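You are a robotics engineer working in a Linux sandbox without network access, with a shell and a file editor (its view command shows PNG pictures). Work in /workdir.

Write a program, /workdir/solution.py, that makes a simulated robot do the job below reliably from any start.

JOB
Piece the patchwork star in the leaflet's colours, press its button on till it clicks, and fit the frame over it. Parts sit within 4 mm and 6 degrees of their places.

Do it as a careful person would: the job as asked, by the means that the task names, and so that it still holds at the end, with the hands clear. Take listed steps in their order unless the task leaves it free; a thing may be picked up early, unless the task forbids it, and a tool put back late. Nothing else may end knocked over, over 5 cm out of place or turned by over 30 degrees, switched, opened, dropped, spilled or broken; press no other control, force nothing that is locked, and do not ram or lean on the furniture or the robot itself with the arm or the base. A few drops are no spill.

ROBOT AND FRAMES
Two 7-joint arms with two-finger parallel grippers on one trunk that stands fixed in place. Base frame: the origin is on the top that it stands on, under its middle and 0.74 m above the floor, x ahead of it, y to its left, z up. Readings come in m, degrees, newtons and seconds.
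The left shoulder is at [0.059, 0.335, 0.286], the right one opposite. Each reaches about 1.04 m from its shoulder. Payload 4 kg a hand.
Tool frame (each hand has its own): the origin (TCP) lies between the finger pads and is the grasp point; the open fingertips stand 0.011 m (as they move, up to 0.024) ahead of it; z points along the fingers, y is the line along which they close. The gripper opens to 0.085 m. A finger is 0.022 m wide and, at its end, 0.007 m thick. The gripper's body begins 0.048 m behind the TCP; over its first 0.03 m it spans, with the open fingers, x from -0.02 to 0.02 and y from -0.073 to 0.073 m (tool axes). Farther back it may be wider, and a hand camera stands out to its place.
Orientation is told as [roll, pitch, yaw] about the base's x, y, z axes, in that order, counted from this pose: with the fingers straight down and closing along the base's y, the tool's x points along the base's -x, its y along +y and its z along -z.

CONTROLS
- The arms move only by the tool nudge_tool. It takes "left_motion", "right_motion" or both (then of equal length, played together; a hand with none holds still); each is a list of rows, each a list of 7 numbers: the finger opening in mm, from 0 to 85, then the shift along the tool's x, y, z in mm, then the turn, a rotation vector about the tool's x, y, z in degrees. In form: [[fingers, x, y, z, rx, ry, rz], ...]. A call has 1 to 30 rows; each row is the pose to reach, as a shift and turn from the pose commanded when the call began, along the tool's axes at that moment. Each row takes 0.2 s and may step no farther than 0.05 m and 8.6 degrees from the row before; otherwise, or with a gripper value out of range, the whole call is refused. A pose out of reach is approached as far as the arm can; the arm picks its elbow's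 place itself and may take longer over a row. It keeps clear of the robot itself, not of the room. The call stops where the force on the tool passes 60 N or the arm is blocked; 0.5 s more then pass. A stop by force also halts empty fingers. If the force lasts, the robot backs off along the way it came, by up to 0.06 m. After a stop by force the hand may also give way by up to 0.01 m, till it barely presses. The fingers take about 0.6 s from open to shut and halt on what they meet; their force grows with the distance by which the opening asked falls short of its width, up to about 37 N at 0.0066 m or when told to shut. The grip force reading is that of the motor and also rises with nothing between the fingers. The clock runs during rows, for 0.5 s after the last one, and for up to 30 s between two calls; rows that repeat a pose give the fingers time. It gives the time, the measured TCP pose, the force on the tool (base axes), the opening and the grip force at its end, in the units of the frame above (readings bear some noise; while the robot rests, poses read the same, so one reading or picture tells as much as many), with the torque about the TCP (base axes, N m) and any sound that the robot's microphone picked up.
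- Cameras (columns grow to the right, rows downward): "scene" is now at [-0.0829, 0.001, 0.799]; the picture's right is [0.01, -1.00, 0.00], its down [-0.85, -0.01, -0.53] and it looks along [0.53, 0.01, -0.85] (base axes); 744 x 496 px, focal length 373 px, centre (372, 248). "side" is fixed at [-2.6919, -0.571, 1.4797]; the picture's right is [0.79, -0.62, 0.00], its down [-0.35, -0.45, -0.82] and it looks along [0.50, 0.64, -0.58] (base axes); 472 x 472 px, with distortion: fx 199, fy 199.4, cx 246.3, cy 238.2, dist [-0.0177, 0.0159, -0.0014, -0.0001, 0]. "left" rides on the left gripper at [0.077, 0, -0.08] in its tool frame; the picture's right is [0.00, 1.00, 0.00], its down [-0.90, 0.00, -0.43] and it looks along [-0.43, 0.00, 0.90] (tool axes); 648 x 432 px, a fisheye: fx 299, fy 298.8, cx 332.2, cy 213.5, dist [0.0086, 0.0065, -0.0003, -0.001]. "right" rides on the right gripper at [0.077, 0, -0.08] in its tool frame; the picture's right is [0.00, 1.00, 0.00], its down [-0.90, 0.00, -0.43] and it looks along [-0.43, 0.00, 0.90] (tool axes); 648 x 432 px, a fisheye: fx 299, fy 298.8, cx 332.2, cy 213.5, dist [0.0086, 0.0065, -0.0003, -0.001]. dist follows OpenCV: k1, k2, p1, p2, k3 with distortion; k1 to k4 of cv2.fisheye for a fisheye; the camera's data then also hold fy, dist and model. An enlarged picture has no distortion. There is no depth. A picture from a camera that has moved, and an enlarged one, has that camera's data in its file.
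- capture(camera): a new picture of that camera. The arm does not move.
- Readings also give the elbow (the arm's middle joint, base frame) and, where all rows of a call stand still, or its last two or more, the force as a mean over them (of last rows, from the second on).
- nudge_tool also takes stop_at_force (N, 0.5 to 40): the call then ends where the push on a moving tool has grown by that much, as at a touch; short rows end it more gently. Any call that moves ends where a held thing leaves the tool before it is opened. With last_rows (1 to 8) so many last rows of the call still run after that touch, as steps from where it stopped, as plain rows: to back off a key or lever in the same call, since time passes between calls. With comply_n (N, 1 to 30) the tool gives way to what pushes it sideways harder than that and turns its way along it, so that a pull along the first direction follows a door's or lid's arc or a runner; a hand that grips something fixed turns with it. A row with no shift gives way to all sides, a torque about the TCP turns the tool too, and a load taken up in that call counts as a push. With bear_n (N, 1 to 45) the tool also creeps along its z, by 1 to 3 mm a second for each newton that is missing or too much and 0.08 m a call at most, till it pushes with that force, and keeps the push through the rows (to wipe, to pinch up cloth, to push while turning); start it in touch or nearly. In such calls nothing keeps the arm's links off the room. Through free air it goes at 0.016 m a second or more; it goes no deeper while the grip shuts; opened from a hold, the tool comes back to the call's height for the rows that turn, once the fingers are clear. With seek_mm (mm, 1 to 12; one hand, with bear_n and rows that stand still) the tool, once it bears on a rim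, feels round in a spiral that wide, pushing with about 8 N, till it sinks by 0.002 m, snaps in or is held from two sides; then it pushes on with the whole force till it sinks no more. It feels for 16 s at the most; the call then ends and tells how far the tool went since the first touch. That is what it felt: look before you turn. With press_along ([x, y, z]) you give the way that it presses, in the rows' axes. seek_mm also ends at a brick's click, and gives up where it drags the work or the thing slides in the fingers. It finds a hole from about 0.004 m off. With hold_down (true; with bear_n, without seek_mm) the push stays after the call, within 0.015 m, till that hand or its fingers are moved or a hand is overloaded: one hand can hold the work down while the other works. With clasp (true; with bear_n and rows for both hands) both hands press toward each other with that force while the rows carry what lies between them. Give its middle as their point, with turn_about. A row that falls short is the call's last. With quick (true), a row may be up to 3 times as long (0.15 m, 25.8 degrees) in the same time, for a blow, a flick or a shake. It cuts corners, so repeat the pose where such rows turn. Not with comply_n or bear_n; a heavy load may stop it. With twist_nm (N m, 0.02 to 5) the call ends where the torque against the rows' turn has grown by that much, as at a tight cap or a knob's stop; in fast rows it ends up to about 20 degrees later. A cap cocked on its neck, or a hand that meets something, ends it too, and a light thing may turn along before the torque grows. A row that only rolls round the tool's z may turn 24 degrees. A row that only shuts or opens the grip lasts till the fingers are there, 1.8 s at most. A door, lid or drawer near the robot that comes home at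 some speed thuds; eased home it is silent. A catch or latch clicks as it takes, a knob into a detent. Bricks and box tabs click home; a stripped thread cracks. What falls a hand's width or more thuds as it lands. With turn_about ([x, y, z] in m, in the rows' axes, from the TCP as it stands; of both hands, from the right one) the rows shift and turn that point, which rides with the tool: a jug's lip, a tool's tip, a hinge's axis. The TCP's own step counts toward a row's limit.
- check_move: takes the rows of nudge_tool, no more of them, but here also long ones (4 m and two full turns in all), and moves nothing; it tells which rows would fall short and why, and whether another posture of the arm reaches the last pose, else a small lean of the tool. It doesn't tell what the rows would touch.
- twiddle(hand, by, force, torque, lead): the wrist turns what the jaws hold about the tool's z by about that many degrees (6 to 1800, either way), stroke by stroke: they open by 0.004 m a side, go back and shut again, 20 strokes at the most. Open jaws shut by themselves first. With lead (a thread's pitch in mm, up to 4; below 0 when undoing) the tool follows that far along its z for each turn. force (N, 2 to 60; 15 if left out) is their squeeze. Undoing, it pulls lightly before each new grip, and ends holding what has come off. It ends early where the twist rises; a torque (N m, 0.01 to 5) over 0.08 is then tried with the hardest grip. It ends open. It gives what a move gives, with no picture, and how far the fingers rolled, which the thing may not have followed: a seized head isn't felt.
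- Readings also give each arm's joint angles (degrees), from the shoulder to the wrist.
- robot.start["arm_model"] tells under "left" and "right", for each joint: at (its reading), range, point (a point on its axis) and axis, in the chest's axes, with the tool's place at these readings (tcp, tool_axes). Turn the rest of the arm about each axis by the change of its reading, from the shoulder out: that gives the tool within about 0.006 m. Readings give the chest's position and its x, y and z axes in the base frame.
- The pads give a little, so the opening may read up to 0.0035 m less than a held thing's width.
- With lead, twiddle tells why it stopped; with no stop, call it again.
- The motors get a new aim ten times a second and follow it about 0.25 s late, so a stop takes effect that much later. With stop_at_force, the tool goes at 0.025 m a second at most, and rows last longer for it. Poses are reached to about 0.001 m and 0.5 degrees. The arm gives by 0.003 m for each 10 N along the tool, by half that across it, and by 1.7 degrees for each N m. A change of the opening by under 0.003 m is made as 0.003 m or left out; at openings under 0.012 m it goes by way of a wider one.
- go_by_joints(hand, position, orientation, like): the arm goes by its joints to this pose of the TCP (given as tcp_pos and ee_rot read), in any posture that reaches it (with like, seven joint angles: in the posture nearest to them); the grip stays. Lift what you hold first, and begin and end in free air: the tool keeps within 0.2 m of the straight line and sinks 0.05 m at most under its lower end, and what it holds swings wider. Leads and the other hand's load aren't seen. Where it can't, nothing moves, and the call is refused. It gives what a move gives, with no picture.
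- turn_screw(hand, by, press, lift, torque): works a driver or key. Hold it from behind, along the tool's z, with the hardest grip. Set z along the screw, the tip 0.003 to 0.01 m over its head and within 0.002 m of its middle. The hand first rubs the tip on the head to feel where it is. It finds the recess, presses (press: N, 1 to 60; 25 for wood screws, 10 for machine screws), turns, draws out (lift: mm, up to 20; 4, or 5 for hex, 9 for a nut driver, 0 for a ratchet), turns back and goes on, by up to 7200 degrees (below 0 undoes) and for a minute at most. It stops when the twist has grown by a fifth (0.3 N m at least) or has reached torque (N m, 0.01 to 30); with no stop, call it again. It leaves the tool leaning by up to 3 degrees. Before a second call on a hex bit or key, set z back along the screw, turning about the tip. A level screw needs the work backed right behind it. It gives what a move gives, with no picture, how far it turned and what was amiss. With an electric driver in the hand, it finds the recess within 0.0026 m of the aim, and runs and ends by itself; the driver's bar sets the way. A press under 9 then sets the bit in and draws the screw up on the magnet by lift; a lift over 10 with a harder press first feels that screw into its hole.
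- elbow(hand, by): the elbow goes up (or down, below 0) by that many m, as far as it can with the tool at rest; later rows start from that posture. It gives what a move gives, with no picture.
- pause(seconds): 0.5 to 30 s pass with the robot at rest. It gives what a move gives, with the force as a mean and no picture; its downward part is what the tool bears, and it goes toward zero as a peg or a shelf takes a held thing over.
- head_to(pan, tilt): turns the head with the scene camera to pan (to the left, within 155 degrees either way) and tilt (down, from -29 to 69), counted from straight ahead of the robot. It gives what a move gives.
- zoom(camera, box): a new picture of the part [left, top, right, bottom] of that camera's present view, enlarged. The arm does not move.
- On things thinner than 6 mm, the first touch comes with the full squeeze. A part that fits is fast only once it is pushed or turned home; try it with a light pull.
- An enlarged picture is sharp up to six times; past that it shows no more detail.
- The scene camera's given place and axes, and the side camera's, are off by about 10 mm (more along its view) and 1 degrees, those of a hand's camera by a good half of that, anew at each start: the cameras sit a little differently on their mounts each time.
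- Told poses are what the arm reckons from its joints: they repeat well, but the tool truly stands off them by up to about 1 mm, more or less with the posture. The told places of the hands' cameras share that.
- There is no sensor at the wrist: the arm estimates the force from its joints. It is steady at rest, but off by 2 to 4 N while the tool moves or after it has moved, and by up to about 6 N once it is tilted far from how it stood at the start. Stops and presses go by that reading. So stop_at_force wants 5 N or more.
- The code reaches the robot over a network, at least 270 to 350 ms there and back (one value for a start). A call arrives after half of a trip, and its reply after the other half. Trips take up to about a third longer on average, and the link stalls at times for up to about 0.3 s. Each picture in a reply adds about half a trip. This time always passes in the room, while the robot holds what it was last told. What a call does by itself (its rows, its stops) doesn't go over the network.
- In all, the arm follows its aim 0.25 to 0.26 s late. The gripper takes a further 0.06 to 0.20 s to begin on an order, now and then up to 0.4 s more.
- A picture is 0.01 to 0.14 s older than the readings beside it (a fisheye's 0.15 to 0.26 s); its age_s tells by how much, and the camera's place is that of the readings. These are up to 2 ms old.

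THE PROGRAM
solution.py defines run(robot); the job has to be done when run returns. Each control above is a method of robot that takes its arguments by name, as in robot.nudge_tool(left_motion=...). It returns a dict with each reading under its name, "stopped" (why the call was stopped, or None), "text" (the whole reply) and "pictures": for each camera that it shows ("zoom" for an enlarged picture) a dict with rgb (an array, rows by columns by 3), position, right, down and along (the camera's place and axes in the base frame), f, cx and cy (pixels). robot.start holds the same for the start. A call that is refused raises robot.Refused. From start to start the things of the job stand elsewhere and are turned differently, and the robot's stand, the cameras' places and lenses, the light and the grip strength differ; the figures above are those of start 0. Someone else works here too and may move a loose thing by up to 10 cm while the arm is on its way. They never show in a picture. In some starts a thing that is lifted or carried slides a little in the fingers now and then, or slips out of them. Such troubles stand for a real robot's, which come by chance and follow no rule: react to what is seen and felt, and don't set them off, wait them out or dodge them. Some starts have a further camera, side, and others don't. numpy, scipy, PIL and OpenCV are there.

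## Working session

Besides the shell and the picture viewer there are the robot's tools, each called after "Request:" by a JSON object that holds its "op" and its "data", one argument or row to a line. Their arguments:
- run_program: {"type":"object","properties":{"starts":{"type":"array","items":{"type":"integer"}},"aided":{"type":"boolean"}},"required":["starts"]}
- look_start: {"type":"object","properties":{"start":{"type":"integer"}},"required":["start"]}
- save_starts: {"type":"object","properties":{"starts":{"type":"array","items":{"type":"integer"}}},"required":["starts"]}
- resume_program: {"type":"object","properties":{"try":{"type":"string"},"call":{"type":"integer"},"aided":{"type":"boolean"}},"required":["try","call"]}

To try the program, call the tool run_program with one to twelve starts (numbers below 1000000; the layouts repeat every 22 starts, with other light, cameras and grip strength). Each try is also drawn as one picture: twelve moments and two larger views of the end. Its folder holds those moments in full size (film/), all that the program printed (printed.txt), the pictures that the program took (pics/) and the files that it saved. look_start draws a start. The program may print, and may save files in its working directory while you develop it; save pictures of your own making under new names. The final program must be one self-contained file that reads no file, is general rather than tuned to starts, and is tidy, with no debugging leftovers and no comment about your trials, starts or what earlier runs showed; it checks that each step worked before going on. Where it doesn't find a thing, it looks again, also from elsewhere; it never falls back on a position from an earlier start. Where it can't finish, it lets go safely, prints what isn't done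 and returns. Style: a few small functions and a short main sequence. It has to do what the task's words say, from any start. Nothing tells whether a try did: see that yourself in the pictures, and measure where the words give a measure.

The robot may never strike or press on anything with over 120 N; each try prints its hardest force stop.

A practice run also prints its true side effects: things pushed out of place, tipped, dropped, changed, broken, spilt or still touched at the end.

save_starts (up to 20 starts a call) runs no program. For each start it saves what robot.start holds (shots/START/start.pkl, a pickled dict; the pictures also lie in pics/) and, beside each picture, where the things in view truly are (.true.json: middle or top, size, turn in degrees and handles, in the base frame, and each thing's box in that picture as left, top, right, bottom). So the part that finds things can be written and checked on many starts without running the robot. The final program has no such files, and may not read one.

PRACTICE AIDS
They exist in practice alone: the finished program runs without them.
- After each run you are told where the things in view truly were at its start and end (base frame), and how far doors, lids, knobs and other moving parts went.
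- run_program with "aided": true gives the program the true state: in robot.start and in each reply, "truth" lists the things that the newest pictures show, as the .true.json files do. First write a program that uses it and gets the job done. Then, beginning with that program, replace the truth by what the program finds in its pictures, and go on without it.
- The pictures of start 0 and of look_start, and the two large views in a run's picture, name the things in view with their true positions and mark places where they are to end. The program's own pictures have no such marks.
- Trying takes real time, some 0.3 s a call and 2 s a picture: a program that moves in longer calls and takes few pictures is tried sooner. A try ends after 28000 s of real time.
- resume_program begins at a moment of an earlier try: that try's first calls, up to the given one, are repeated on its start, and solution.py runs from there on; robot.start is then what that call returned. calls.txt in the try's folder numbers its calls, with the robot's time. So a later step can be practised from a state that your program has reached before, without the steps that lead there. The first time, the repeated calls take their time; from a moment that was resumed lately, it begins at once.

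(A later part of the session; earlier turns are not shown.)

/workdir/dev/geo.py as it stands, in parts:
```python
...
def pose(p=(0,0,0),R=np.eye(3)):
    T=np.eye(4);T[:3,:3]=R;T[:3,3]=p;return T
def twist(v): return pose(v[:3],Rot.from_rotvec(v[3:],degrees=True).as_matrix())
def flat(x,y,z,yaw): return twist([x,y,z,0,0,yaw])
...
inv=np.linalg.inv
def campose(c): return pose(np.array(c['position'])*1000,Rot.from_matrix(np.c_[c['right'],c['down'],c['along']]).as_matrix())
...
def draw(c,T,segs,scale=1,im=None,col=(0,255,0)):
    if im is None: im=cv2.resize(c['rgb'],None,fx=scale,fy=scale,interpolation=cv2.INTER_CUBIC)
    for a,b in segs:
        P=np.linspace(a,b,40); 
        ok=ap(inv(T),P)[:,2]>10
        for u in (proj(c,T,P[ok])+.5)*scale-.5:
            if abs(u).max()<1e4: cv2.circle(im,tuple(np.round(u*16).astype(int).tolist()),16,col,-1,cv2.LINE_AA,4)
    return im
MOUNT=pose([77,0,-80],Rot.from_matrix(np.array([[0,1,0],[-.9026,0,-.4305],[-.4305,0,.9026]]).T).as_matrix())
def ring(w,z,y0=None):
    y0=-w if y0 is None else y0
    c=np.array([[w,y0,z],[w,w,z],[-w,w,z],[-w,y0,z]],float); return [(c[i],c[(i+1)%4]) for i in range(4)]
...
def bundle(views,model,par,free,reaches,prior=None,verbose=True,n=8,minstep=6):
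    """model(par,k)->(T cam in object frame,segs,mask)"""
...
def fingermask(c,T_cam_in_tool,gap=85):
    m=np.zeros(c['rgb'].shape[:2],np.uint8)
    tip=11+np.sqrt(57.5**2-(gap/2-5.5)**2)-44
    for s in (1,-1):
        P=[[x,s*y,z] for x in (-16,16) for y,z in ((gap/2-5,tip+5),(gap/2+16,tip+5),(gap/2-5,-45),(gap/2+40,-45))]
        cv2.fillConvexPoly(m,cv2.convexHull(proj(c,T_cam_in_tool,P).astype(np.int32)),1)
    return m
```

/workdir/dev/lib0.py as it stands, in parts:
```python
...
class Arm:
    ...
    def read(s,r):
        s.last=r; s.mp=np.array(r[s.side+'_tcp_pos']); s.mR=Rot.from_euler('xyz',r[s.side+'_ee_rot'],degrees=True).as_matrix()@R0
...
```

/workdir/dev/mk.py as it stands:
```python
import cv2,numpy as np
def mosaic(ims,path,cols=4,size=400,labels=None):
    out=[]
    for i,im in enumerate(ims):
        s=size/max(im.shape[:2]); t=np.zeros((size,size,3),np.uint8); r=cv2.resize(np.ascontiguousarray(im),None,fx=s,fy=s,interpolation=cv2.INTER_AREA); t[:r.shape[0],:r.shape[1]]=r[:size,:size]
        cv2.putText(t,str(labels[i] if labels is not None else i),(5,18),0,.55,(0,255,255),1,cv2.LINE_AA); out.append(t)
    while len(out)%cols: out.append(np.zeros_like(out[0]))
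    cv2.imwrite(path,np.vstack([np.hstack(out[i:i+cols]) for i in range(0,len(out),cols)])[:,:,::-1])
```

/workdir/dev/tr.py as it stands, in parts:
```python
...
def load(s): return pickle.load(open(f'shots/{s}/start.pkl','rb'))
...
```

```bash
cd /workdir/dev; cat > fit_tray.py <<'E'
from geo import *
D=pickle.load(open('../runs/006_start0/data.pkl','rb'))
V={k:D[k] for k in range(20) if D[k]['tag']!='pin'}
M={k:fingermask(D[k],MOUNT) for k in range(len(D))}
def mount(p): return pose([p['e0'],p['e1'],p['e2']])@MOUNT@twist([0,0,0,p['e3'],p['e4'],p['e5']])
def cam(p,k,kk=None): return campose(D[k])@inv(MOUNT)@twist([p.get(f'v_{k if kk is None else kk}_{i}',0) for i in range(6)])@mount(p)
par=dict(x=478.1,y=88.85,z=33.0,yaw=44.8,w=85.7,h=12,w2=87.7,h2=14,w3=95.7,wp=110,wq=132,hp=0,e0=-11.5,e1=.45,e2=4.4,e3=.42,e4=.08,e5=.18,**{f'v_{k}_{i}':0 for k in range(20) for i in range(6)})
def model(p,k,all=False):
    T=inv(flat(p['x'],p['y'],p['z'],p['yaw']))@cam(p,k,k//5*5+min(k%5,1))
    segs=[(*s,-1) for s in ring(p['w'],0)]
    segs+=[(*s,1) for s in ring(p['w'],p['h'])]
    segs+=ring(p['w2'],p['h2'])
    segs+=[(*s,-1) if k%5==0 or i==3 else None for i,s in enumerate(ring(p['wp'],p['hp'],-p['wq']))]
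    segs+=[s for i,s in enumerate(ring(p['w3'],p['h2']))]
    return T,segs,M[k]
E5=['e0','e1','e3','e4','e5']
if __name__=='__main__':
    F=['x','y','z','yaw','w','h','w2','h2','w3','wp','wq','hp']+E5
    for dz in (0,-12):
        p=dict(par); p['z']+=dz
        r,I=bundle(V,model,p,['x','y','z','yaw','w','h']+E5,[6,3],minstep=4)
    par=p
    bundle(V,model,par,F,[3],minstep=4)
    VV=[f'v_{k}_{i}' for k in range(20) if k%5<2 for i in range(6)]
    r,I=bundle(V,model,par,F+VV,[3,2,2],lambda p:[p[v]/(.5 if v[-1] in '012' else .1)*.3 for v in VV],minstep=4)
    for g in range(5): m=I[:,1]//4==g; print(g,m.sum(),np.median(r[m]).round(2),np.median(abs(r[m])).round(2))
    print(np.array([par[v] for v in VV]).reshape(-1,6).round(2))
    pickle.dump(par,open('tray.pkl','wb'))
    mosaic([draw(D[k],model(par,k)[0],[s[:2] for s in model(par,k)[1] if s]) for k in (10,8)],'../tmp/a.png',2,648)
E
time python3 fit_tray.py
```

```text
reach 6 578 med 2.373 {'x': 478.18, 'y': 88.84, 'z': 30.94, 'yaw': 44.57, 'w': 86.12, 'h': 14.04, 'e0': -12.05, 'e1': 1.2, 'e3': 0.63, 'e4': -0.17, 'e5': 0.38}
reach 3 461 med 0.561 {'x': 478.12, 'y': 88.8, 'z': 30.35, 'yaw': 45.01, 'w': 86.19, 'h': 15.95, 'e0': -11.74, 'e1': 0.58, 'e3': 0.57, 'e4': 0.11, 'e5': 0.02}
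reach 6 505 med 0.883 {'x': 478.21, 'y': 88.87, 'z': 21.82, 'yaw': 44.67, 'w': 85.65, 'h': 6.92, 'e0': -12.11, 'e1': 0.07, 'e3': 0.6, 'e4': 0.12, 'e5': 0.34}
reach 3 554 med 0.384 {'x': 477.99, 'y': 88.85, 'z': 22.07, 'yaw': 44.88, 'w': 85.96, 'h': 5.9, 'e0': -11.67, 'e1': 0.13, 'e3': 0.53, 'e4': 0.18, 'e5': 0.14}
reach 3 531 med 0.337 {'x': 477.96, 'y': 88.84, 'z': 21.87, 'yaw': 44.8, 'w': 86.08, 'h': 5.88, 'w2': 88.24, 'h2': 13.17, 'w3': 96.46, 'wp': 111.55, 'wq': 132.23, 'hp': -0.54, 'e0': -11.65, 'e1': 0.49, 'e3': 0.55, 'e4': 0.07, 'e5': 0.17}
reach 3 565 med 0.212 {'x': 477.89, 'y': 88.75, 'z': 22.25, 'yaw': 44.66, 'w': 86.16, 'h': 5.45, 'w2': 88.23, 'h2': 12.86, 'w3': 96.64, 'wp': 111.78, 'wq': 132.04, 'hp': -0.71, 'e0': -11.19, 'e1': 0.6, 'e3': 0.43, 'e4': 0.01, 'e5': 0.29}
reach 2 545 med 0.175 {'x': 477.91, 'y': 88.73, 'z': 22.29, 'yaw': 44.69, 'w': 86.14, 'h': 5.43, 'w2': 88.33, 'h2': 12.65, 'w3': 96.66, 'wp': 111.83, 'wq': 132.12, 'hp': -0.83, 'e0': -11.21, 'e1': 0.64, 'e3': 0.43, 'e4': 0.01, 'e5': 0.26}
reach 2 539 med 0.161 {'x': 477.9, 'y': 88.73, 'z': 22.24, 'yaw': 44.68, 'w': 86.15, 'h': 5.45, 'w2': 88.36, 'h2': 12.63, 'w3': 96.69, 'wp': 111.71, 'wq': 131.95, 'hp': -0.56, 'e0': -11.2, 'e1': 0.67, 'e3': 0.44, 'e4': 0.01, 'e5': 0.26}
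0 16 -0.01 0.24
1 226 -0.03 0.14
2 152 0.05 0.16
3 55 0.0 0.2
4 90 0.03 0.2
[[ 0.17  0.28 -0.08  0.13 -0.05  0.05]
 [-0.22  0.01  0.02  0.03  0.03  0.06]
 [ 0.39 -0.15 -0.31  0.02 -0.01 -0.01]
 [-0.05 -0.01  0.09  0.01  0.09  0.02]
 [ 0.13 -0.09 -0.17 -0.06 -0.04 -0.01]
 [-0.36  0.07  0.44 -0.05  0.2  -0.03]
 [ 0.08  0.01  0.05  0.01 -0.03 -0.05]
 [-0.13 -0.08  0.06 -0.03 -0.01 -0.02]]
real	0m21.868s
user	0m27.609s
sys	0m0.304s
```

View /workdir/tmp/a.png

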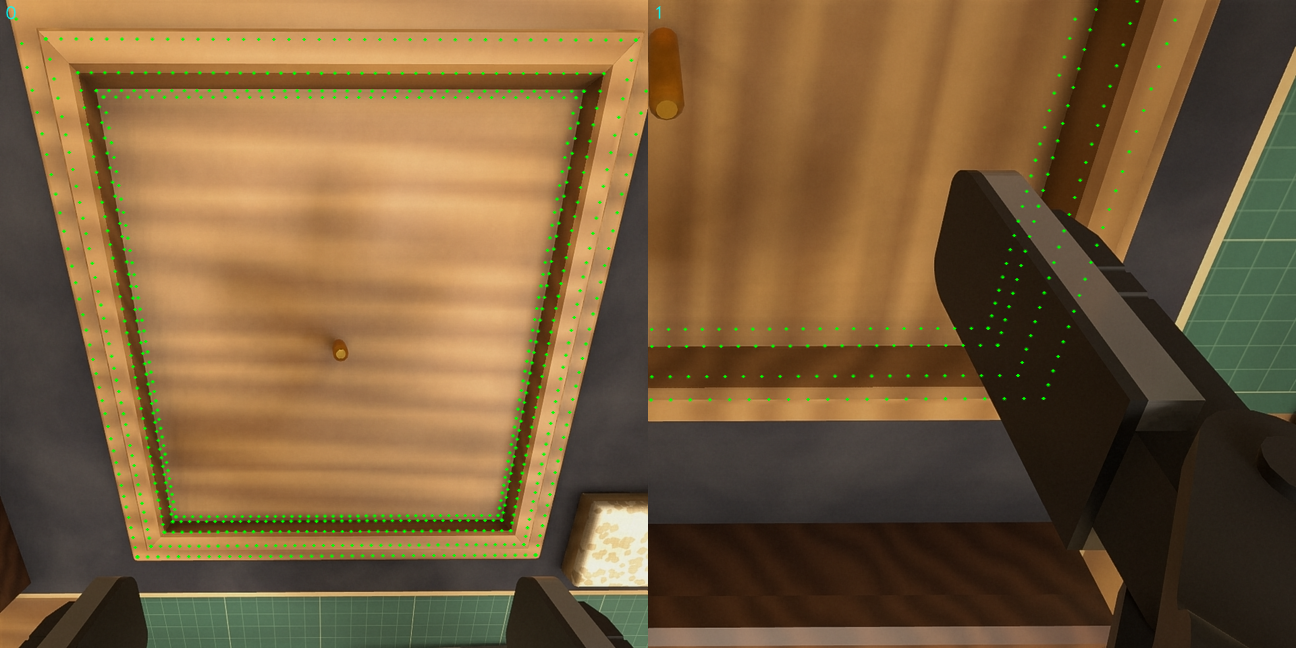

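```bash
cd /workdir/dev; export OMP_NUM_THREADS=1; python3 - <<'E'
s=open('fit_tray.py').read()
s=s.replace("segs=[(*s,-1) for s in ring(p['w'],0)]","segs=[(*s,1) for s in ring(p['w'],0)]").replace("segs+=[(*s,1) for s in ring(p['w'],p['h'])]","segs+=[(*s,-1) for s in ring(p['w'],p['h'])]").replace("(*s,-1) if k%5","(*s,1) if k%5")
s=s.replace("z=33.0,yaw=44.8,w=85.7,h=12,w2=87.7,h2=14,w3=95.7,wp=110","z=27.7,yaw=44.8,w=86.1,h=11,w2=88.1,h2=13,w3=96.5,wp=108").replace("for dz in (0,-12)","for dz in (0,)").replace("wq=132","wq=129")
s=s.replace("bundle(V,model,par,F,[3],minstep=4)","bundle(V,model,par,F,[6,3],minstep=4)").replace("[3,2,2]","[3,2]")
open('fit_tray.py','w').write(s)
E
python3 fit_tray.py
```

```text
reach 6 920 med 0.602 {'x': 478.0, 'y': 88.84, 'z': 27.8, 'yaw': 44.81, 'w': 86.15, 'h': 11.97, 'e0': -11.31, 'e1': 0.52, 'e3': 0.46, 'e4': 0.07, 'e5': 0.16}
reach 3 901 med 0.419 {'x': 478.03, 'y': 88.84, 'z': 27.91, 'yaw': 44.81, 'w': 86.02, 'h': 12.0, 'e0': -11.51, 'e1': 0.5, 'e3': 0.48, 'e4': 0.07, 'e5': 0.18}
reach 6 929 med 0.336 {'x': 478.05, 'y': 88.84, 'z': 28.39, 'yaw': 44.71, 'w': 85.76, 'h': 12.0, 'w2': 87.26, 'h2': 13.98, 'w3': 94.9, 'wp': 109.09, 'wq': 127.5, 'hp': 1.79, 'e0': -11.62, 'e1': 0.6, 'e3': 0.45, 'e4': 0.03, 'e5': 0.23}
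reach 3 969 med 0.246 {'x': 478.06, 'y': 88.85, 'z': 28.37, 'yaw': 44.74, 'w': 85.8, 'h': 11.95, 'w2': 87.32, 'h2': 13.99, 'w3': 94.86, 'wp': 108.41, 'wq': 126.72, 'hp': 3.04, 'e0': -11.61, 'e1': 0.53, 'e3': 0.45, 'e4': 0.04, 'e5': 0.23}
reach 3 972 med 0.066 {'x': 477.98, 'y': 88.73, 'z': 28.17, 'yaw': 44.86, 'w': 85.88, 'h': 11.95, 'w2': 87.41, 'h2': 14.0, 'w3': 94.94, 'wp': 108.37, 'wq': 126.65, 'hp': 3.25, 'e0': -11.61, 'e1': 0.39, 'e3': 0.48, 'e4': 0.11, 'e5': 0.12}
reach 2 971 med 0.062 {'x': 477.98, 'y': 88.73, 'z': 28.17, 'yaw': 44.86, 'w': 85.88, 'h': 11.95, 'w2': 87.41, 'h2': 14.0, 'w3': 94.94, 'wp': 108.36, 'wq': 126.66, 'hp': 3.25, 'e0': -11.63, 'e1': 0.39, 'e3': 0.48, 'e4': 0.11, 'e5': 0.12}
0 233 0.02 0.06
1 238 -0.01 0.06
2 231 0.0 0.04
3 77 -0.02 0.1
4 192 0.0 0.12
[[-0.    0.08  0.06  0.03 -0.01  0.06]
 [-0.14  0.03 -0.12  0.02  0.04  0.06]
 [ 0.2  -0.07 -0.11  0.01  0.01  0.01]
 [ 0.04  0.01 -0.01  0.05  0.07  0.01]
 [-0.24 -0.04 -0.01 -0.09  0.   -0.01]
 [ 0.03  0.02  0.17 -0.02  0.01 -0.03]
 [-0.04  0.03  0.08 -0.01 -0.11 -0.05]
 [ 0.14 -0.06 -0.05 -0.02 -0.08 -0.03]]
```

View /workdir/tmp/a.png

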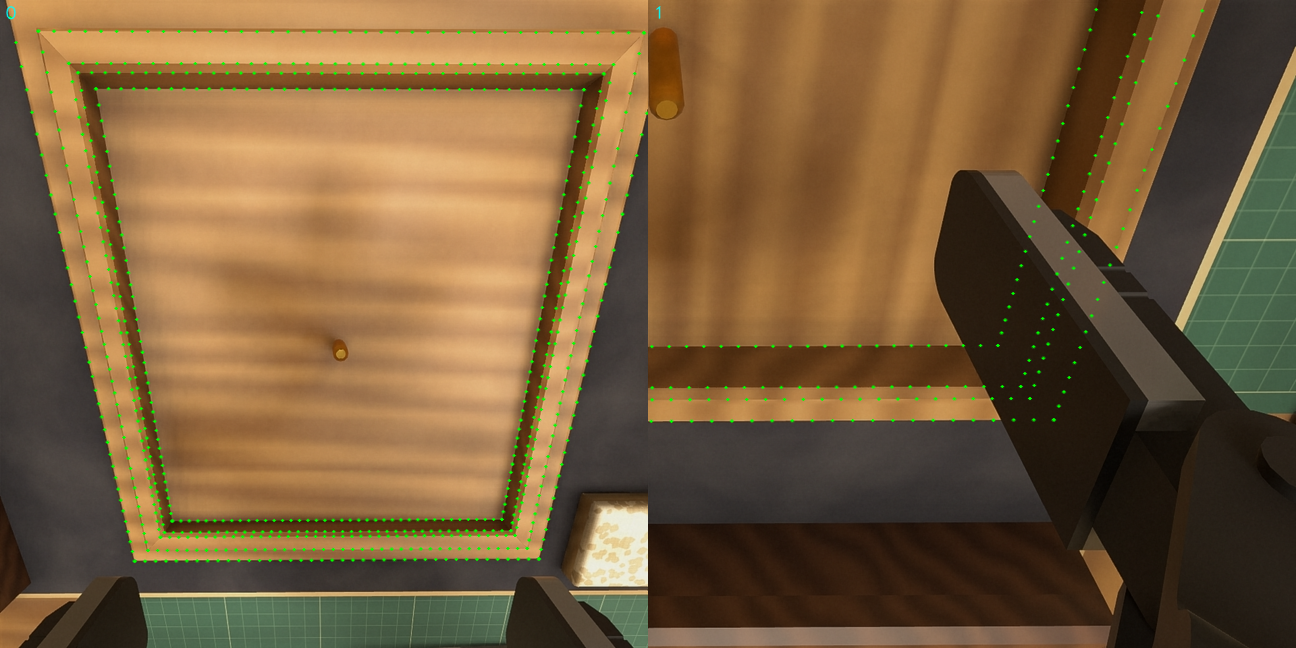

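```bash
cd /workdir/dev; export OMP_NUM_THREADS=1; cat > fit2.py <<'E'
from fit_tray import *
import json,glob
par=pickle.load(open('tray.pkl','rb'))
for f in sorted(glob.glob('../runs/005_start0/pics/*zoom.json'))[4:]:
    c=json.load(open(f)); c['rgb']=cv2.imread(f[:-4]+'png')[:,:,::-1].copy(); D.append(c)
# 50 button,51 pin,52 button,53 triangle,54 frame,55 pin,56 frame,57 right diamonds
def poly(planes,d):
    n=np.array([[np.cos(np.radians(a)),np.sin(np.radians(a))] for a,_ in planes]); o=np.array([o for _,o in planes])-d
    return np.array([np.linalg.solve(n[[i-1,i]],o[[i-1,i]]) for i in range(len(n))]),n
def planes(kind,p):
    if kind=='square': return [(a,p['sq']) for a in (0,90,180,270)]
    if kind=='diamond': return [(0,p['dt']),(67.5,p['dw']),(112.5,p['dw']),(180,p['dt']),(247.5,p['dw']),(292.5,p['dw'])]
    return [(0,p['th']),(90,p['tt']),(135,p['tw']),(225,p['tw']),(270,p['tt'])]
def rings(kind,p):
    out=[]
    for z,d in ((0,p['d0']),(p['z1'],0),(p['z2'],0),(p['z3'],0),(20,p['d4'])):
        P,n=poly(planes(kind,p),d); out.append(np.c_[P,np.full(len(P),z)])
    return out,n
par.update(sq=24.5,dt=42.2,dw=17.18,th=17.07,tt=32,tw=12.07,d0=0.8,z1=1,z2=12,z3=17.5,d4=2.5,mz=14.2,
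 squarex=297,squarey=49,squarea=45,diamondx=452,diamondy=-125,diamonda=135,trianglex=715,triangley=104,trianglea=45)
D[53]['tag']='triangle'
ks=[26,27,28,29,30,31,35,36,37,53]
def model2(p,k,all=False):
    kind=D[k]['tag']; T=inv(flat(p[kind+'x'],p[kind+'y'],p['mz'],p[kind+'a']))@cam(p,k)
    R,n=rings(kind,p); m=len(n); segs=[]
    for i in range(m):
        j=(i+1)%m
        vis=[False]+[np.cross(R[r][j]-R[r][i],R[r+1][i]-R[r][i])@(T[:3,3]-R[r][i])>0 for r in range(4)]+[True]
        for r in range(5):
            ok=vis[r]!=vis[r+1] or (r==2 and vis[r] and n[i]@(T[:2,3]-R[r][i][:2])>25)
            segs.append((R[r][i],R[r][j]) if ok or all else None)
    return T,segs,None
if __name__=='__main__':
    V={k:D[k] for k in ks}
    VV=[f'v_{k}_{i}' for k in ks for i in range(6)]; par.update({v:0 for v in VV})
    pr=lambda p:[p[v]/((.15 if v[-1] in '012' else .05)*(30 if '53' in v else 1))*.3 for v in VV]
    F=[k+a for k in('square','diamond','triangle') for a in 'xya']+['mz']
    bundle({k:D[k] for k in ks[:-1]},model2,par,F,[25,10],n=5)
    dz=par['mz']-9; par['e2']+=dz; par['mz']=9; par['z']-=dz; print('e2',par['e2'],'tray z',par['z'])
    bundle(V,model2,par,F+VV,[15,6],pr,n=5)
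    r,I=bundle(V,model2,par,F+VV+['dt','tt','d0','z2','z3','d4'],[6,3],pr,n=5)
    for g in range(5): m=I[:,1]%5==g; print(g,m.sum(),np.median(r[m]).round(2),np.median(abs(r[m])).round(2))
    pickle.dump(par,open('p2.pkl','wb'))
    mosaic([draw(D[k],model2(par,k)[0],[s[:2] for s in model2(par,k)[1] if s]) for k in (53,31)],'../tmp/a.png',2,648)
E
python3 fit2.py | cut -c1-420
```

```text
reach 25 275 med 1.992 {'squarex': 297.38, 'squarey': 49.48, 'squarea': 44.86, 'diamondx': 452.61, 'diamondy': -124.78, 'diamonda': 134.77, 'trianglex': 715.11, 'triangley': 104.89, 'trianglea': 44.93, 'mz': 15.56}
reach 10 268 med 1.161 {'squarex': 297.29, 'squarey': 49.28, 'squarea': 44.81, 'diamondx': 452.41, 'diamondy': -124.79, 'diamonda': 134.82, 'trianglex': 715.45, 'triangley': 105.13, 'trianglea': 44.78, 'mz': 16.02}
e2 11.424587195735535 tray z 21.143081516188612
reach 15 309 med 1.176 {'squarex': 297.45, 'squarey': 49.35, 'squarea': 44.78, 'diamondx': 452.9, 'diamondy': -124.94, 'diamonda': 134.75, 'trianglex': 716.31, 'triangley': 105.93, 'trianglea': 44.8, 'mz': 7.48}
reach 6 309 med 0.918 {'squarex': 297.5, 'squarey': 49.37, 'squarea': 44.83, 'diamondx': 452.66, 'diamondy': -124.77, 'diamonda': 134.68, 'trianglex': 715.71, 'triangley': 105.5, 'trianglea': 44.77, 'mz': 7.8}
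reach 6 309 med 0.244 {'squarex': 297.59, 'squarey': 49.43, 'squarea': 44.83, 'diamondx': 452.11, 'diamondy': -125.21, 'diamonda': 134.78, 'trianglex': 715.37, 'triangley': 105.21, 'trianglea': 44.78, 'mz': 9.31, 'dt': 41.35, 'tt': 31.21, 'd0': 3.36, 'z2': 13.65, 'z3': 17.43, 'd4': -0.1}
reach 3 195 med 0.139 {'squarex': 297.51, 'squarey': 49.43, 'squarea': 44.84, 'diamondx': 451.95, 'diamondy': -124.98, 'diamonda': 134.81, 'trianglex': 715.34, 'triangley': 105.18, 'trianglea': 44.87, 'mz': 9.11, 'dt': 41.33, 'tt': 31.2, 'd0': 3.33, 'z2': 13.52, 'z3': 19.1, 'd4': 0.07}
0 31 0.05 1.33
1 103 0.01 0.06
2 43 -0.01 0.17
3 5 -0.21 0.29
4 13 -0.07 0.14
```

View /workdir/tmp/a.png

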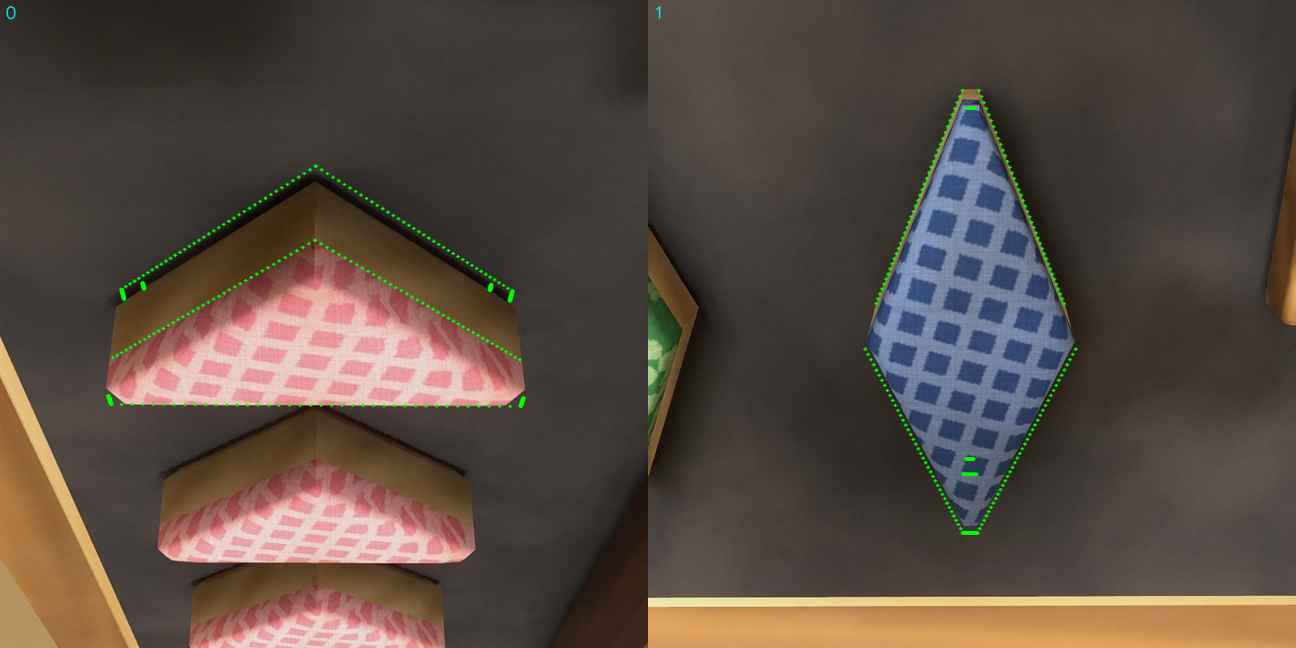

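```bash
cd /workdir/dev; export OMP_NUM_THREADS=1; cat > fit3.py <<'E'
from fit2 import *
par=pickle.load(open('p2.pkl','rb'))
par.update(dt=42,tt=32,d0=1.5,z1=2.5,z2=14,z3=18.5,d4=1.5,mz=9); par['e2']+=.14; par['z']=21
V={k:D[k] for k in ks}
VV=[f'v_{k}_{i}' for k in ks for i in range(6)]
pr=lambda p:[p[v]/((.15 if v[-1] in '012' else .05)*(10 if '53' in v else 1))*.3 for v in VV]
F=[k+a for k in('square','diamond','triangle') for a in 'xya']
bundle(V,model2,par,F+VV,[10,6],pr,n=5,verbose=False)
r,I=bundle(V,model2,par,F+VV+['dt','tt','z1','z2','z3','d4'],[6,3,2],pr,n=5)
for g in range(5): m=I[:,1]%5==g; print(g,m.sum(),np.median(r[m]).round(2),np.median(abs(r[m])).round(2))
pickle.dump(par,open('p3.pkl','wb'))
def crop(k,b,s):
    return draw(D[k],model2(par,k)[0],[x[:2] for x in model2(par,k)[1] if x],s)[b[1]*s:b[3]*s,b[0]*s:b[2]*s]
mosaic([crop(53,(90,160,350,420),2),D[50]['rgb'],D[52]['rgb'],D[55]['rgb'],D[7]['rgb'],D[54]['rgb']],'../tmp/a.png',3,540,[53,50,52,55,7,54])
E
python3 fit3.py 2>&1| sed 's/.squarex.*trianglea//'
```

```text
numpy/_core/fromnumeric.py:3860: RuntimeWarning: Mean of empty slice.
  return _methods._mean(a, axis=axis, dtype=dtype,
numpy/_core/_methods.py:144: RuntimeWarning: invalid value encountered in scalar divide
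  ret = ret.dtype.type(ret / rcount)
reach 6 303 med 0.416 {': 44.93, 'dt': 41.65, 'tt': 31.5, 'z1': -1.13, 'z2': 12.19, 'z3': 16.18, 'd4': 2.75}
reach 3 285 med 0.132 {': 44.9, 'dt': 41.49, 'tt': 31.24, 'z1': 0.13, 'z2': 12.6, 'z3': 16.98, 'd4': 2.38}
reach 2 263 med 0.093 {': 44.9, 'dt': 41.55, 'tt': 31.24, 'z1': 0.48, 'z2': 12.58, 'z3': 17.27, 'd4': 2.28}
0 0 nan nan
1 87 -0.0 0.07
2 42 -0.02 0.28
3 124 -0.01 0.09
4 10 0.04 0.04
```

View /workdir/tmp/a.png

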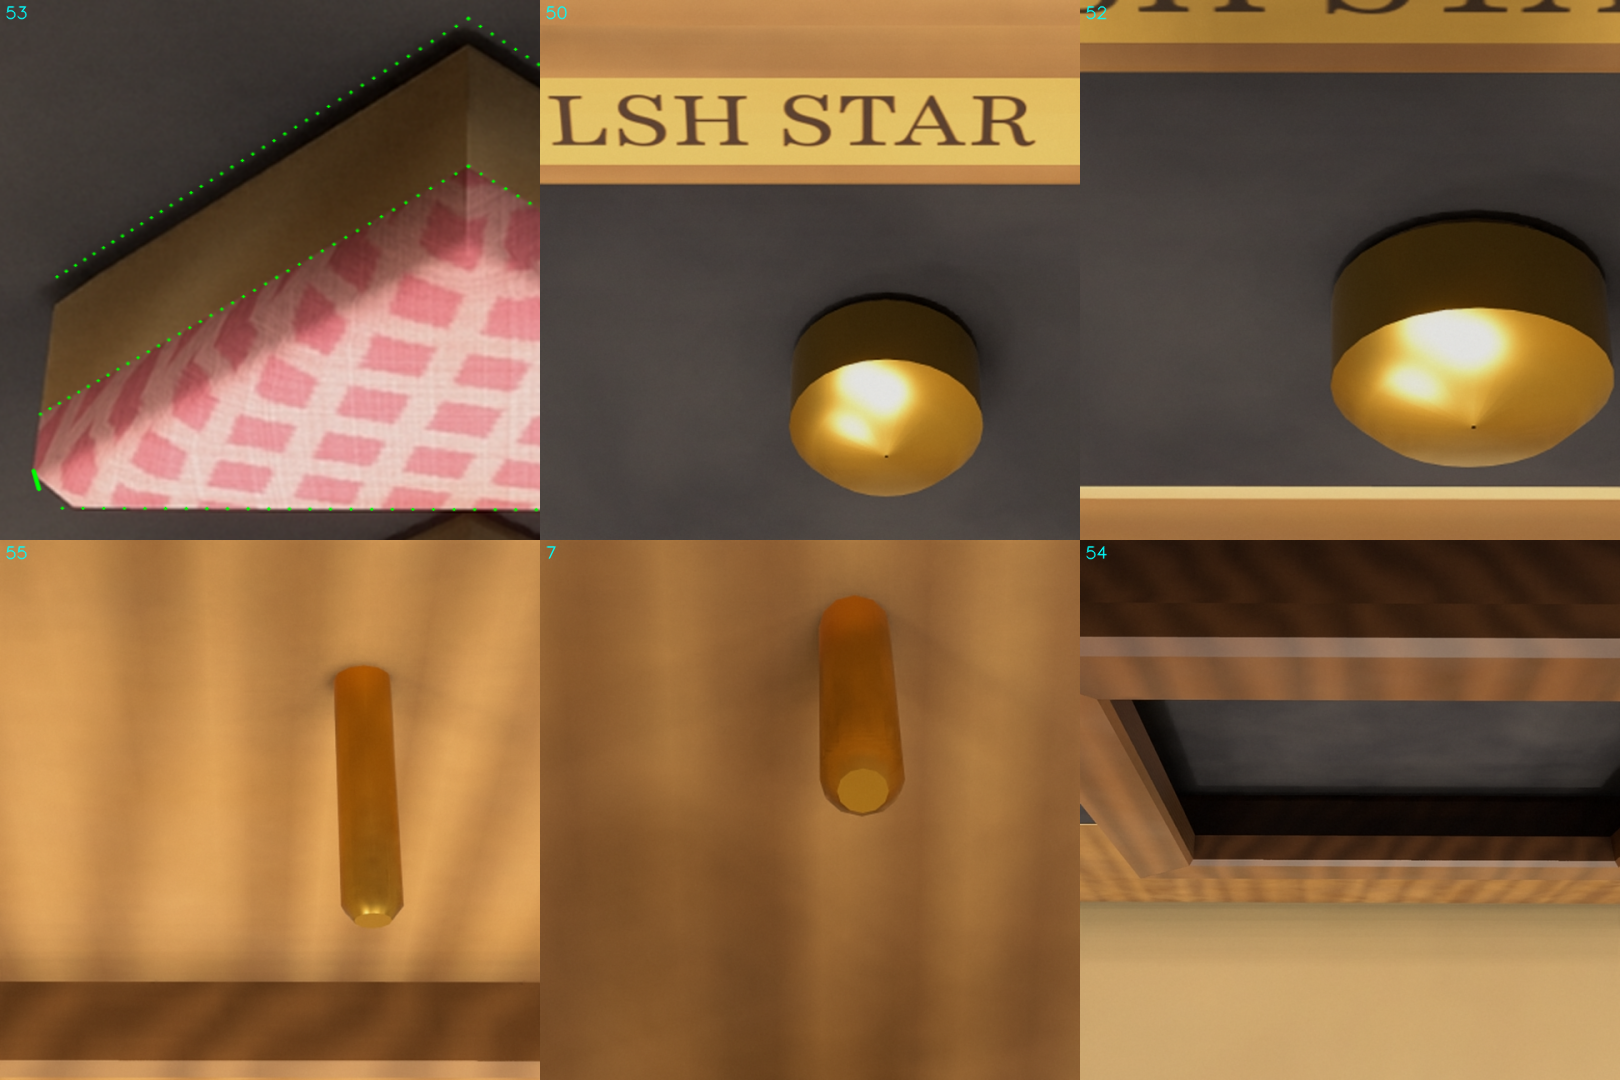

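```bash
cd /workdir/dev; export OMP_NUM_THREADS=1; sed -i "s/(p\['z2'\],0),(p\['z3'\],0)/(p['z2'],p.get('d2',0)),(p['z3'],p.get('d3',0))/" fit2.py; cat > fit3.py <<'E'
from fit2 import *
par=pickle.load(open('p2.pkl','rb'))
par.update(dt=42,tt=32,d0=2,z1=2,z2=12,z3=18,d4=2,mz=8.6,d2=.3,d3=.3); par['e2']+=.14; par['z']=21
V={k:D[k] for k in ks}
VV=[f'v_{k}_{i}' for k in ks for i in range(6)]
pr=lambda p:[p[v]/((.15 if v[-1] in '012' else .05)*(10 if '53' in v else 1))*.3 for v in VV]
F=[k+a for k in('square','diamond','triangle') for a in 'xya']
bundle(V,model2,par,F+VV,[18,10,6],pr,n=5,verbose=False)
r,I=bundle(V,model2,par,F+VV+['dt','tt','mz','z2','z3','d2','d3','d4'],[6,3,2],pr,n=5)
for g in range(1,5): m=I[:,1]%5==g; print(g,m.sum(),np.median(r[m]).round(2),np.median(abs(r[m])).round(2),(m&(I[:,0]==53)).sum())
print(np.array([par[v] for v in VV]).reshape(-1,6).round(2))
pickle.dump(par,open('p3.pkl','wb'))
# fingers
def modelf(p,k,all=False):
    T=mount(p); g=p[f'g{k}']; t=p[f't{k}']; segs=[]
    A=lambda *a:np.array(a,float)+[p['fx'],p['fy'],0]
    for s in (1,-1):
        segs+=[(A(11,s*(g+p['pt']),t-p['L']),A(11,s*(g+p['pt']),t-12)),(A(11,s*(g+p['ps']),t-p['L']),A(11,s*(g+p['ps']),t-5)),
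          (A(-11,s*g,t-p['L']),A(-11,s*g,t-6)),(A(7,s*g,t),A(-7,s*g,t)),(A(11,s*(g+p['ps']),t-p['L']),A(11,s*(g+p['pt']),t-p['L'])),
          (A(11,s*(g+p['pt']),t-11),A(11,s*(g+p['pt']),t-4))]
    return T,segs,None
par.update(fx=0,fy=0,pt=7.5,ps=1.2,L=37.5)
for k in range(20,25):
    g=D[k]['gap']*500; par[f'g{k}']=g; par[f't{k}']=11+np.sqrt(57.5**2-(g-5.5)**2)-44; print(g,par[f't{k}'])
V={k:D[k] for k in range(20,25)}
G=[f'{a}{k}' for a in 'gt' for k in V]
bundle(V,modelf,par,G,[10,5],n=3,verbose=False)
r,I=bundle(V,modelf,par,G+['fx','fy','pt','ps','L'],[4,2],n=3)
pickle.dump(par,open('p3.pkl','wb'))
mosaic([draw(D[k],modelf(par,j)[0],modelf(par,j)[1]) for k,j in ((8,20),(23,23))],'../tmp/a.png',2,648)
E
python3 fit3.py 2>&1| sed 's/.squarex.*trianglea//'
```

```text
reach 6 379 med 0.772 {': 44.53, 'dt': 41.64, 'tt': 31.49, 'mz': 11.2, 'z2': 10.83, 'z3': 17.42, 'd2': 1.15, 'd3': 0.5, 'd4': 2.49}
reach 3 331 med 0.167 {': 44.59, 'dt': 41.51, 'tt': 31.63, 'mz': 10.67, 'z2': 10.96, 'z3': 17.38, 'd2': 1.02, 'd3': 0.26, 'd4': 2.54}
reach 2 317 med 0.136 {': 44.61, 'dt': 41.46, 'tt': 31.57, 'mz': 10.26, 'z2': 10.96, 'z3': 17.43, 'd2': 1.01, 'd3': 0.19, 'd4': 2.63}
1 93 -0.0 0.07 12
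2 60 -0.0 0.19 10
3 130 -0.0 0.13 8
4 5 0.01 0.04 5
[[-0.06  0.15  0.29 -0.01 -0.   -0.02]
 [-0.13 -0.07  0.06  0.   -0.01  0.  ]
 [-0.6  -0.07 -0.03  0.01 -0.    0.01]
 [-2.25  1.24  2.35 -0.01  0.01 -0.16]
 [-0.05  0.44  0.28 -0.01 -0.    0.01]
 [-0.09 -0.56 -0.25 -0.01 -0.03  0.01]
 [-0.02  0.04  0.04  0.   -2.16 -0.01]
 [ 0.78 -0.54 -0.36 -2.34 -0.    0.01]
 [ 4.33  0.26 -0.17 -0.01 -3.07 -0.57]
 [-1.53  2.61 -0.7   0.16  0.11  0.13]]
42.6 10.929944229420549
30.25 18.900746622760643
24.6 21.235044021370527
17.15 23.307437341793502
12.25 24.102429895758377
reach 4 128 med 0.163 {'g20': 42.65, 'g21': 30.13, 'g22': 24.65, 'g23': 17.16, 'g24': 12.17, 't20': 10.77, 't21': 18.64, 't22': 20.98, 't23': 22.99, 't24': 23.77, 'fx': 0.19, 'fy': -0.06, 'pt': 6.56, 'ps': 1.54, 'L': 37.46}
reach 2 165 med 0.147 {'g20': 42.65, 'g21': 30.2, 'g22': 24.7, 'g23': 17.2, 'g24': 12.19, 't20': 10.78, 't21': 18.84, 't22': 21.19, 't23': 23.19, 't24': 23.99, 'fx': 0.01, 'fy': -0.05, 'pt': 6.6, 'ps': 1.57, 'L': 37.53}
```

View /workdir/tmp/a.png

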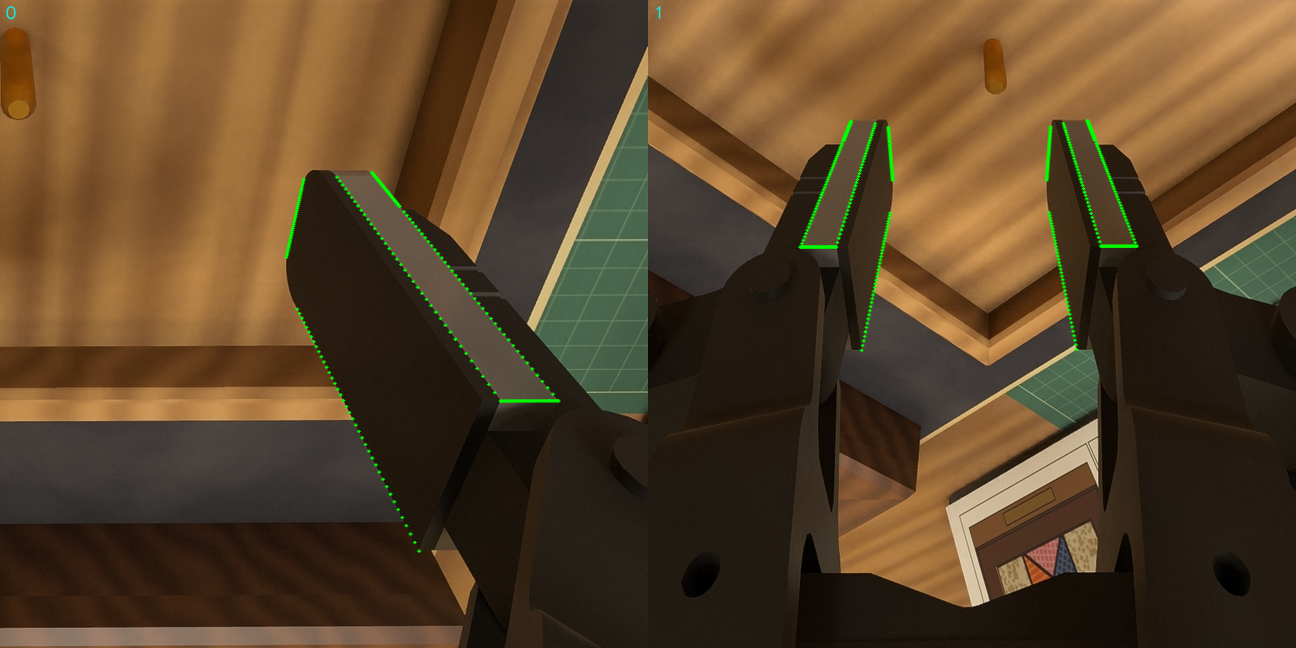

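```bash
cd /workdir/dev; export OMP_NUM_THREADS=1; sed -i "s/p\['mz'\],p\[kind+'a'\]/p['mz']+p.get(kind+'z',0),p[kind+'a']/" fit2.py; cat > fit4.py <<'E'
from fit2 import *
par=pickle.load(open('p2.pkl','rb'))
par.update(dt=42,tt=32,d0=2,z1=1,z2=12.5,z3=17.5,d4=2,mz=9,d2=0,d3=0,squarez=0,diamondz=0,trianglez=0); par['e2']+=.25; par['z']=21
VV=[f'v_{k}_{i}' for k in ks for i in range(6)]; par.update({v:0 for v in VV})
V={k:D[k] for k in ks[:-1]}
F=[k+a for k in('square','diamond','triangle') for a in 'xya']
bundle(V,model2,par,F,[10,6],n=5,verbose=False)
F+=[k+'z' for k in('square','diamond','triangle')]
r,I=bundle(V,model2,par,F+['dt','tt','z1','z3','sq','dw','tw'],[6,3,3],n=5)
print({f:round(float(par[f]),2) for f in F})
for g in range(1,4): m=I[:,1]%5==g; print(g,m.sum(),np.median(r[m]).round(2),np.median(abs(r[m])).round(2))
pickle.dump(par,open('p4.pkl','wb'))
def crop(k,b,s):
    im=draw(D[k],model2(par,k)[0],[x[:2] for x in model2(par,k)[1] if x],s)[b[1]*s:b[3]*s,b[0]*s:b[2]*s]
    return (255*(im/255)**.6).astype(np.uint8)
mosaic([crop(26,(80,60,230,210),4),crop(30,(70,200,340,470),3),crop(36,(80,180,350,450),3)],'../tmp/a.png',3,560,[26,30,36])
E
python3 fit4.py 2>&1| sed 's/reach.*trianglez//'
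```

```text
': 0.5, 'dt': 41.71, 'tt': 31.85, 'z1': 1.76, 'z3': 16.45, 'sq': 24.67, 'dw': 17.45, 'tw': 12.25}
': 0.69, 'dt': 42.01, 'tt': 31.8, 'z1': 2.07, 'z3': 15.98, 'sq': 24.72, 'dw': 17.46, 'tw': 12.48}
': 0.64, 'dt': 42.11, 'tt': 31.83, 'z1': 2.8, 'z3': 15.58, 'sq': 24.82, 'dw': 17.62, 'tw': 12.68}
{'squarex': 297.56, 'squarey': 49.5, 'squarea': 44.83, 'diamondx': 452.43, 'diamondy': -124.82, 'diamonda': 134.87, 'trianglex': 715.66, 'triangley': 105.01, 'trianglea': 44.86, 'squarez': 0.68, 'diamondz': 0.17, 'trianglez': 0.64}
1 91 -0.03 0.15
2 39 0.05 0.24
3 52 -0.01 0.15
```

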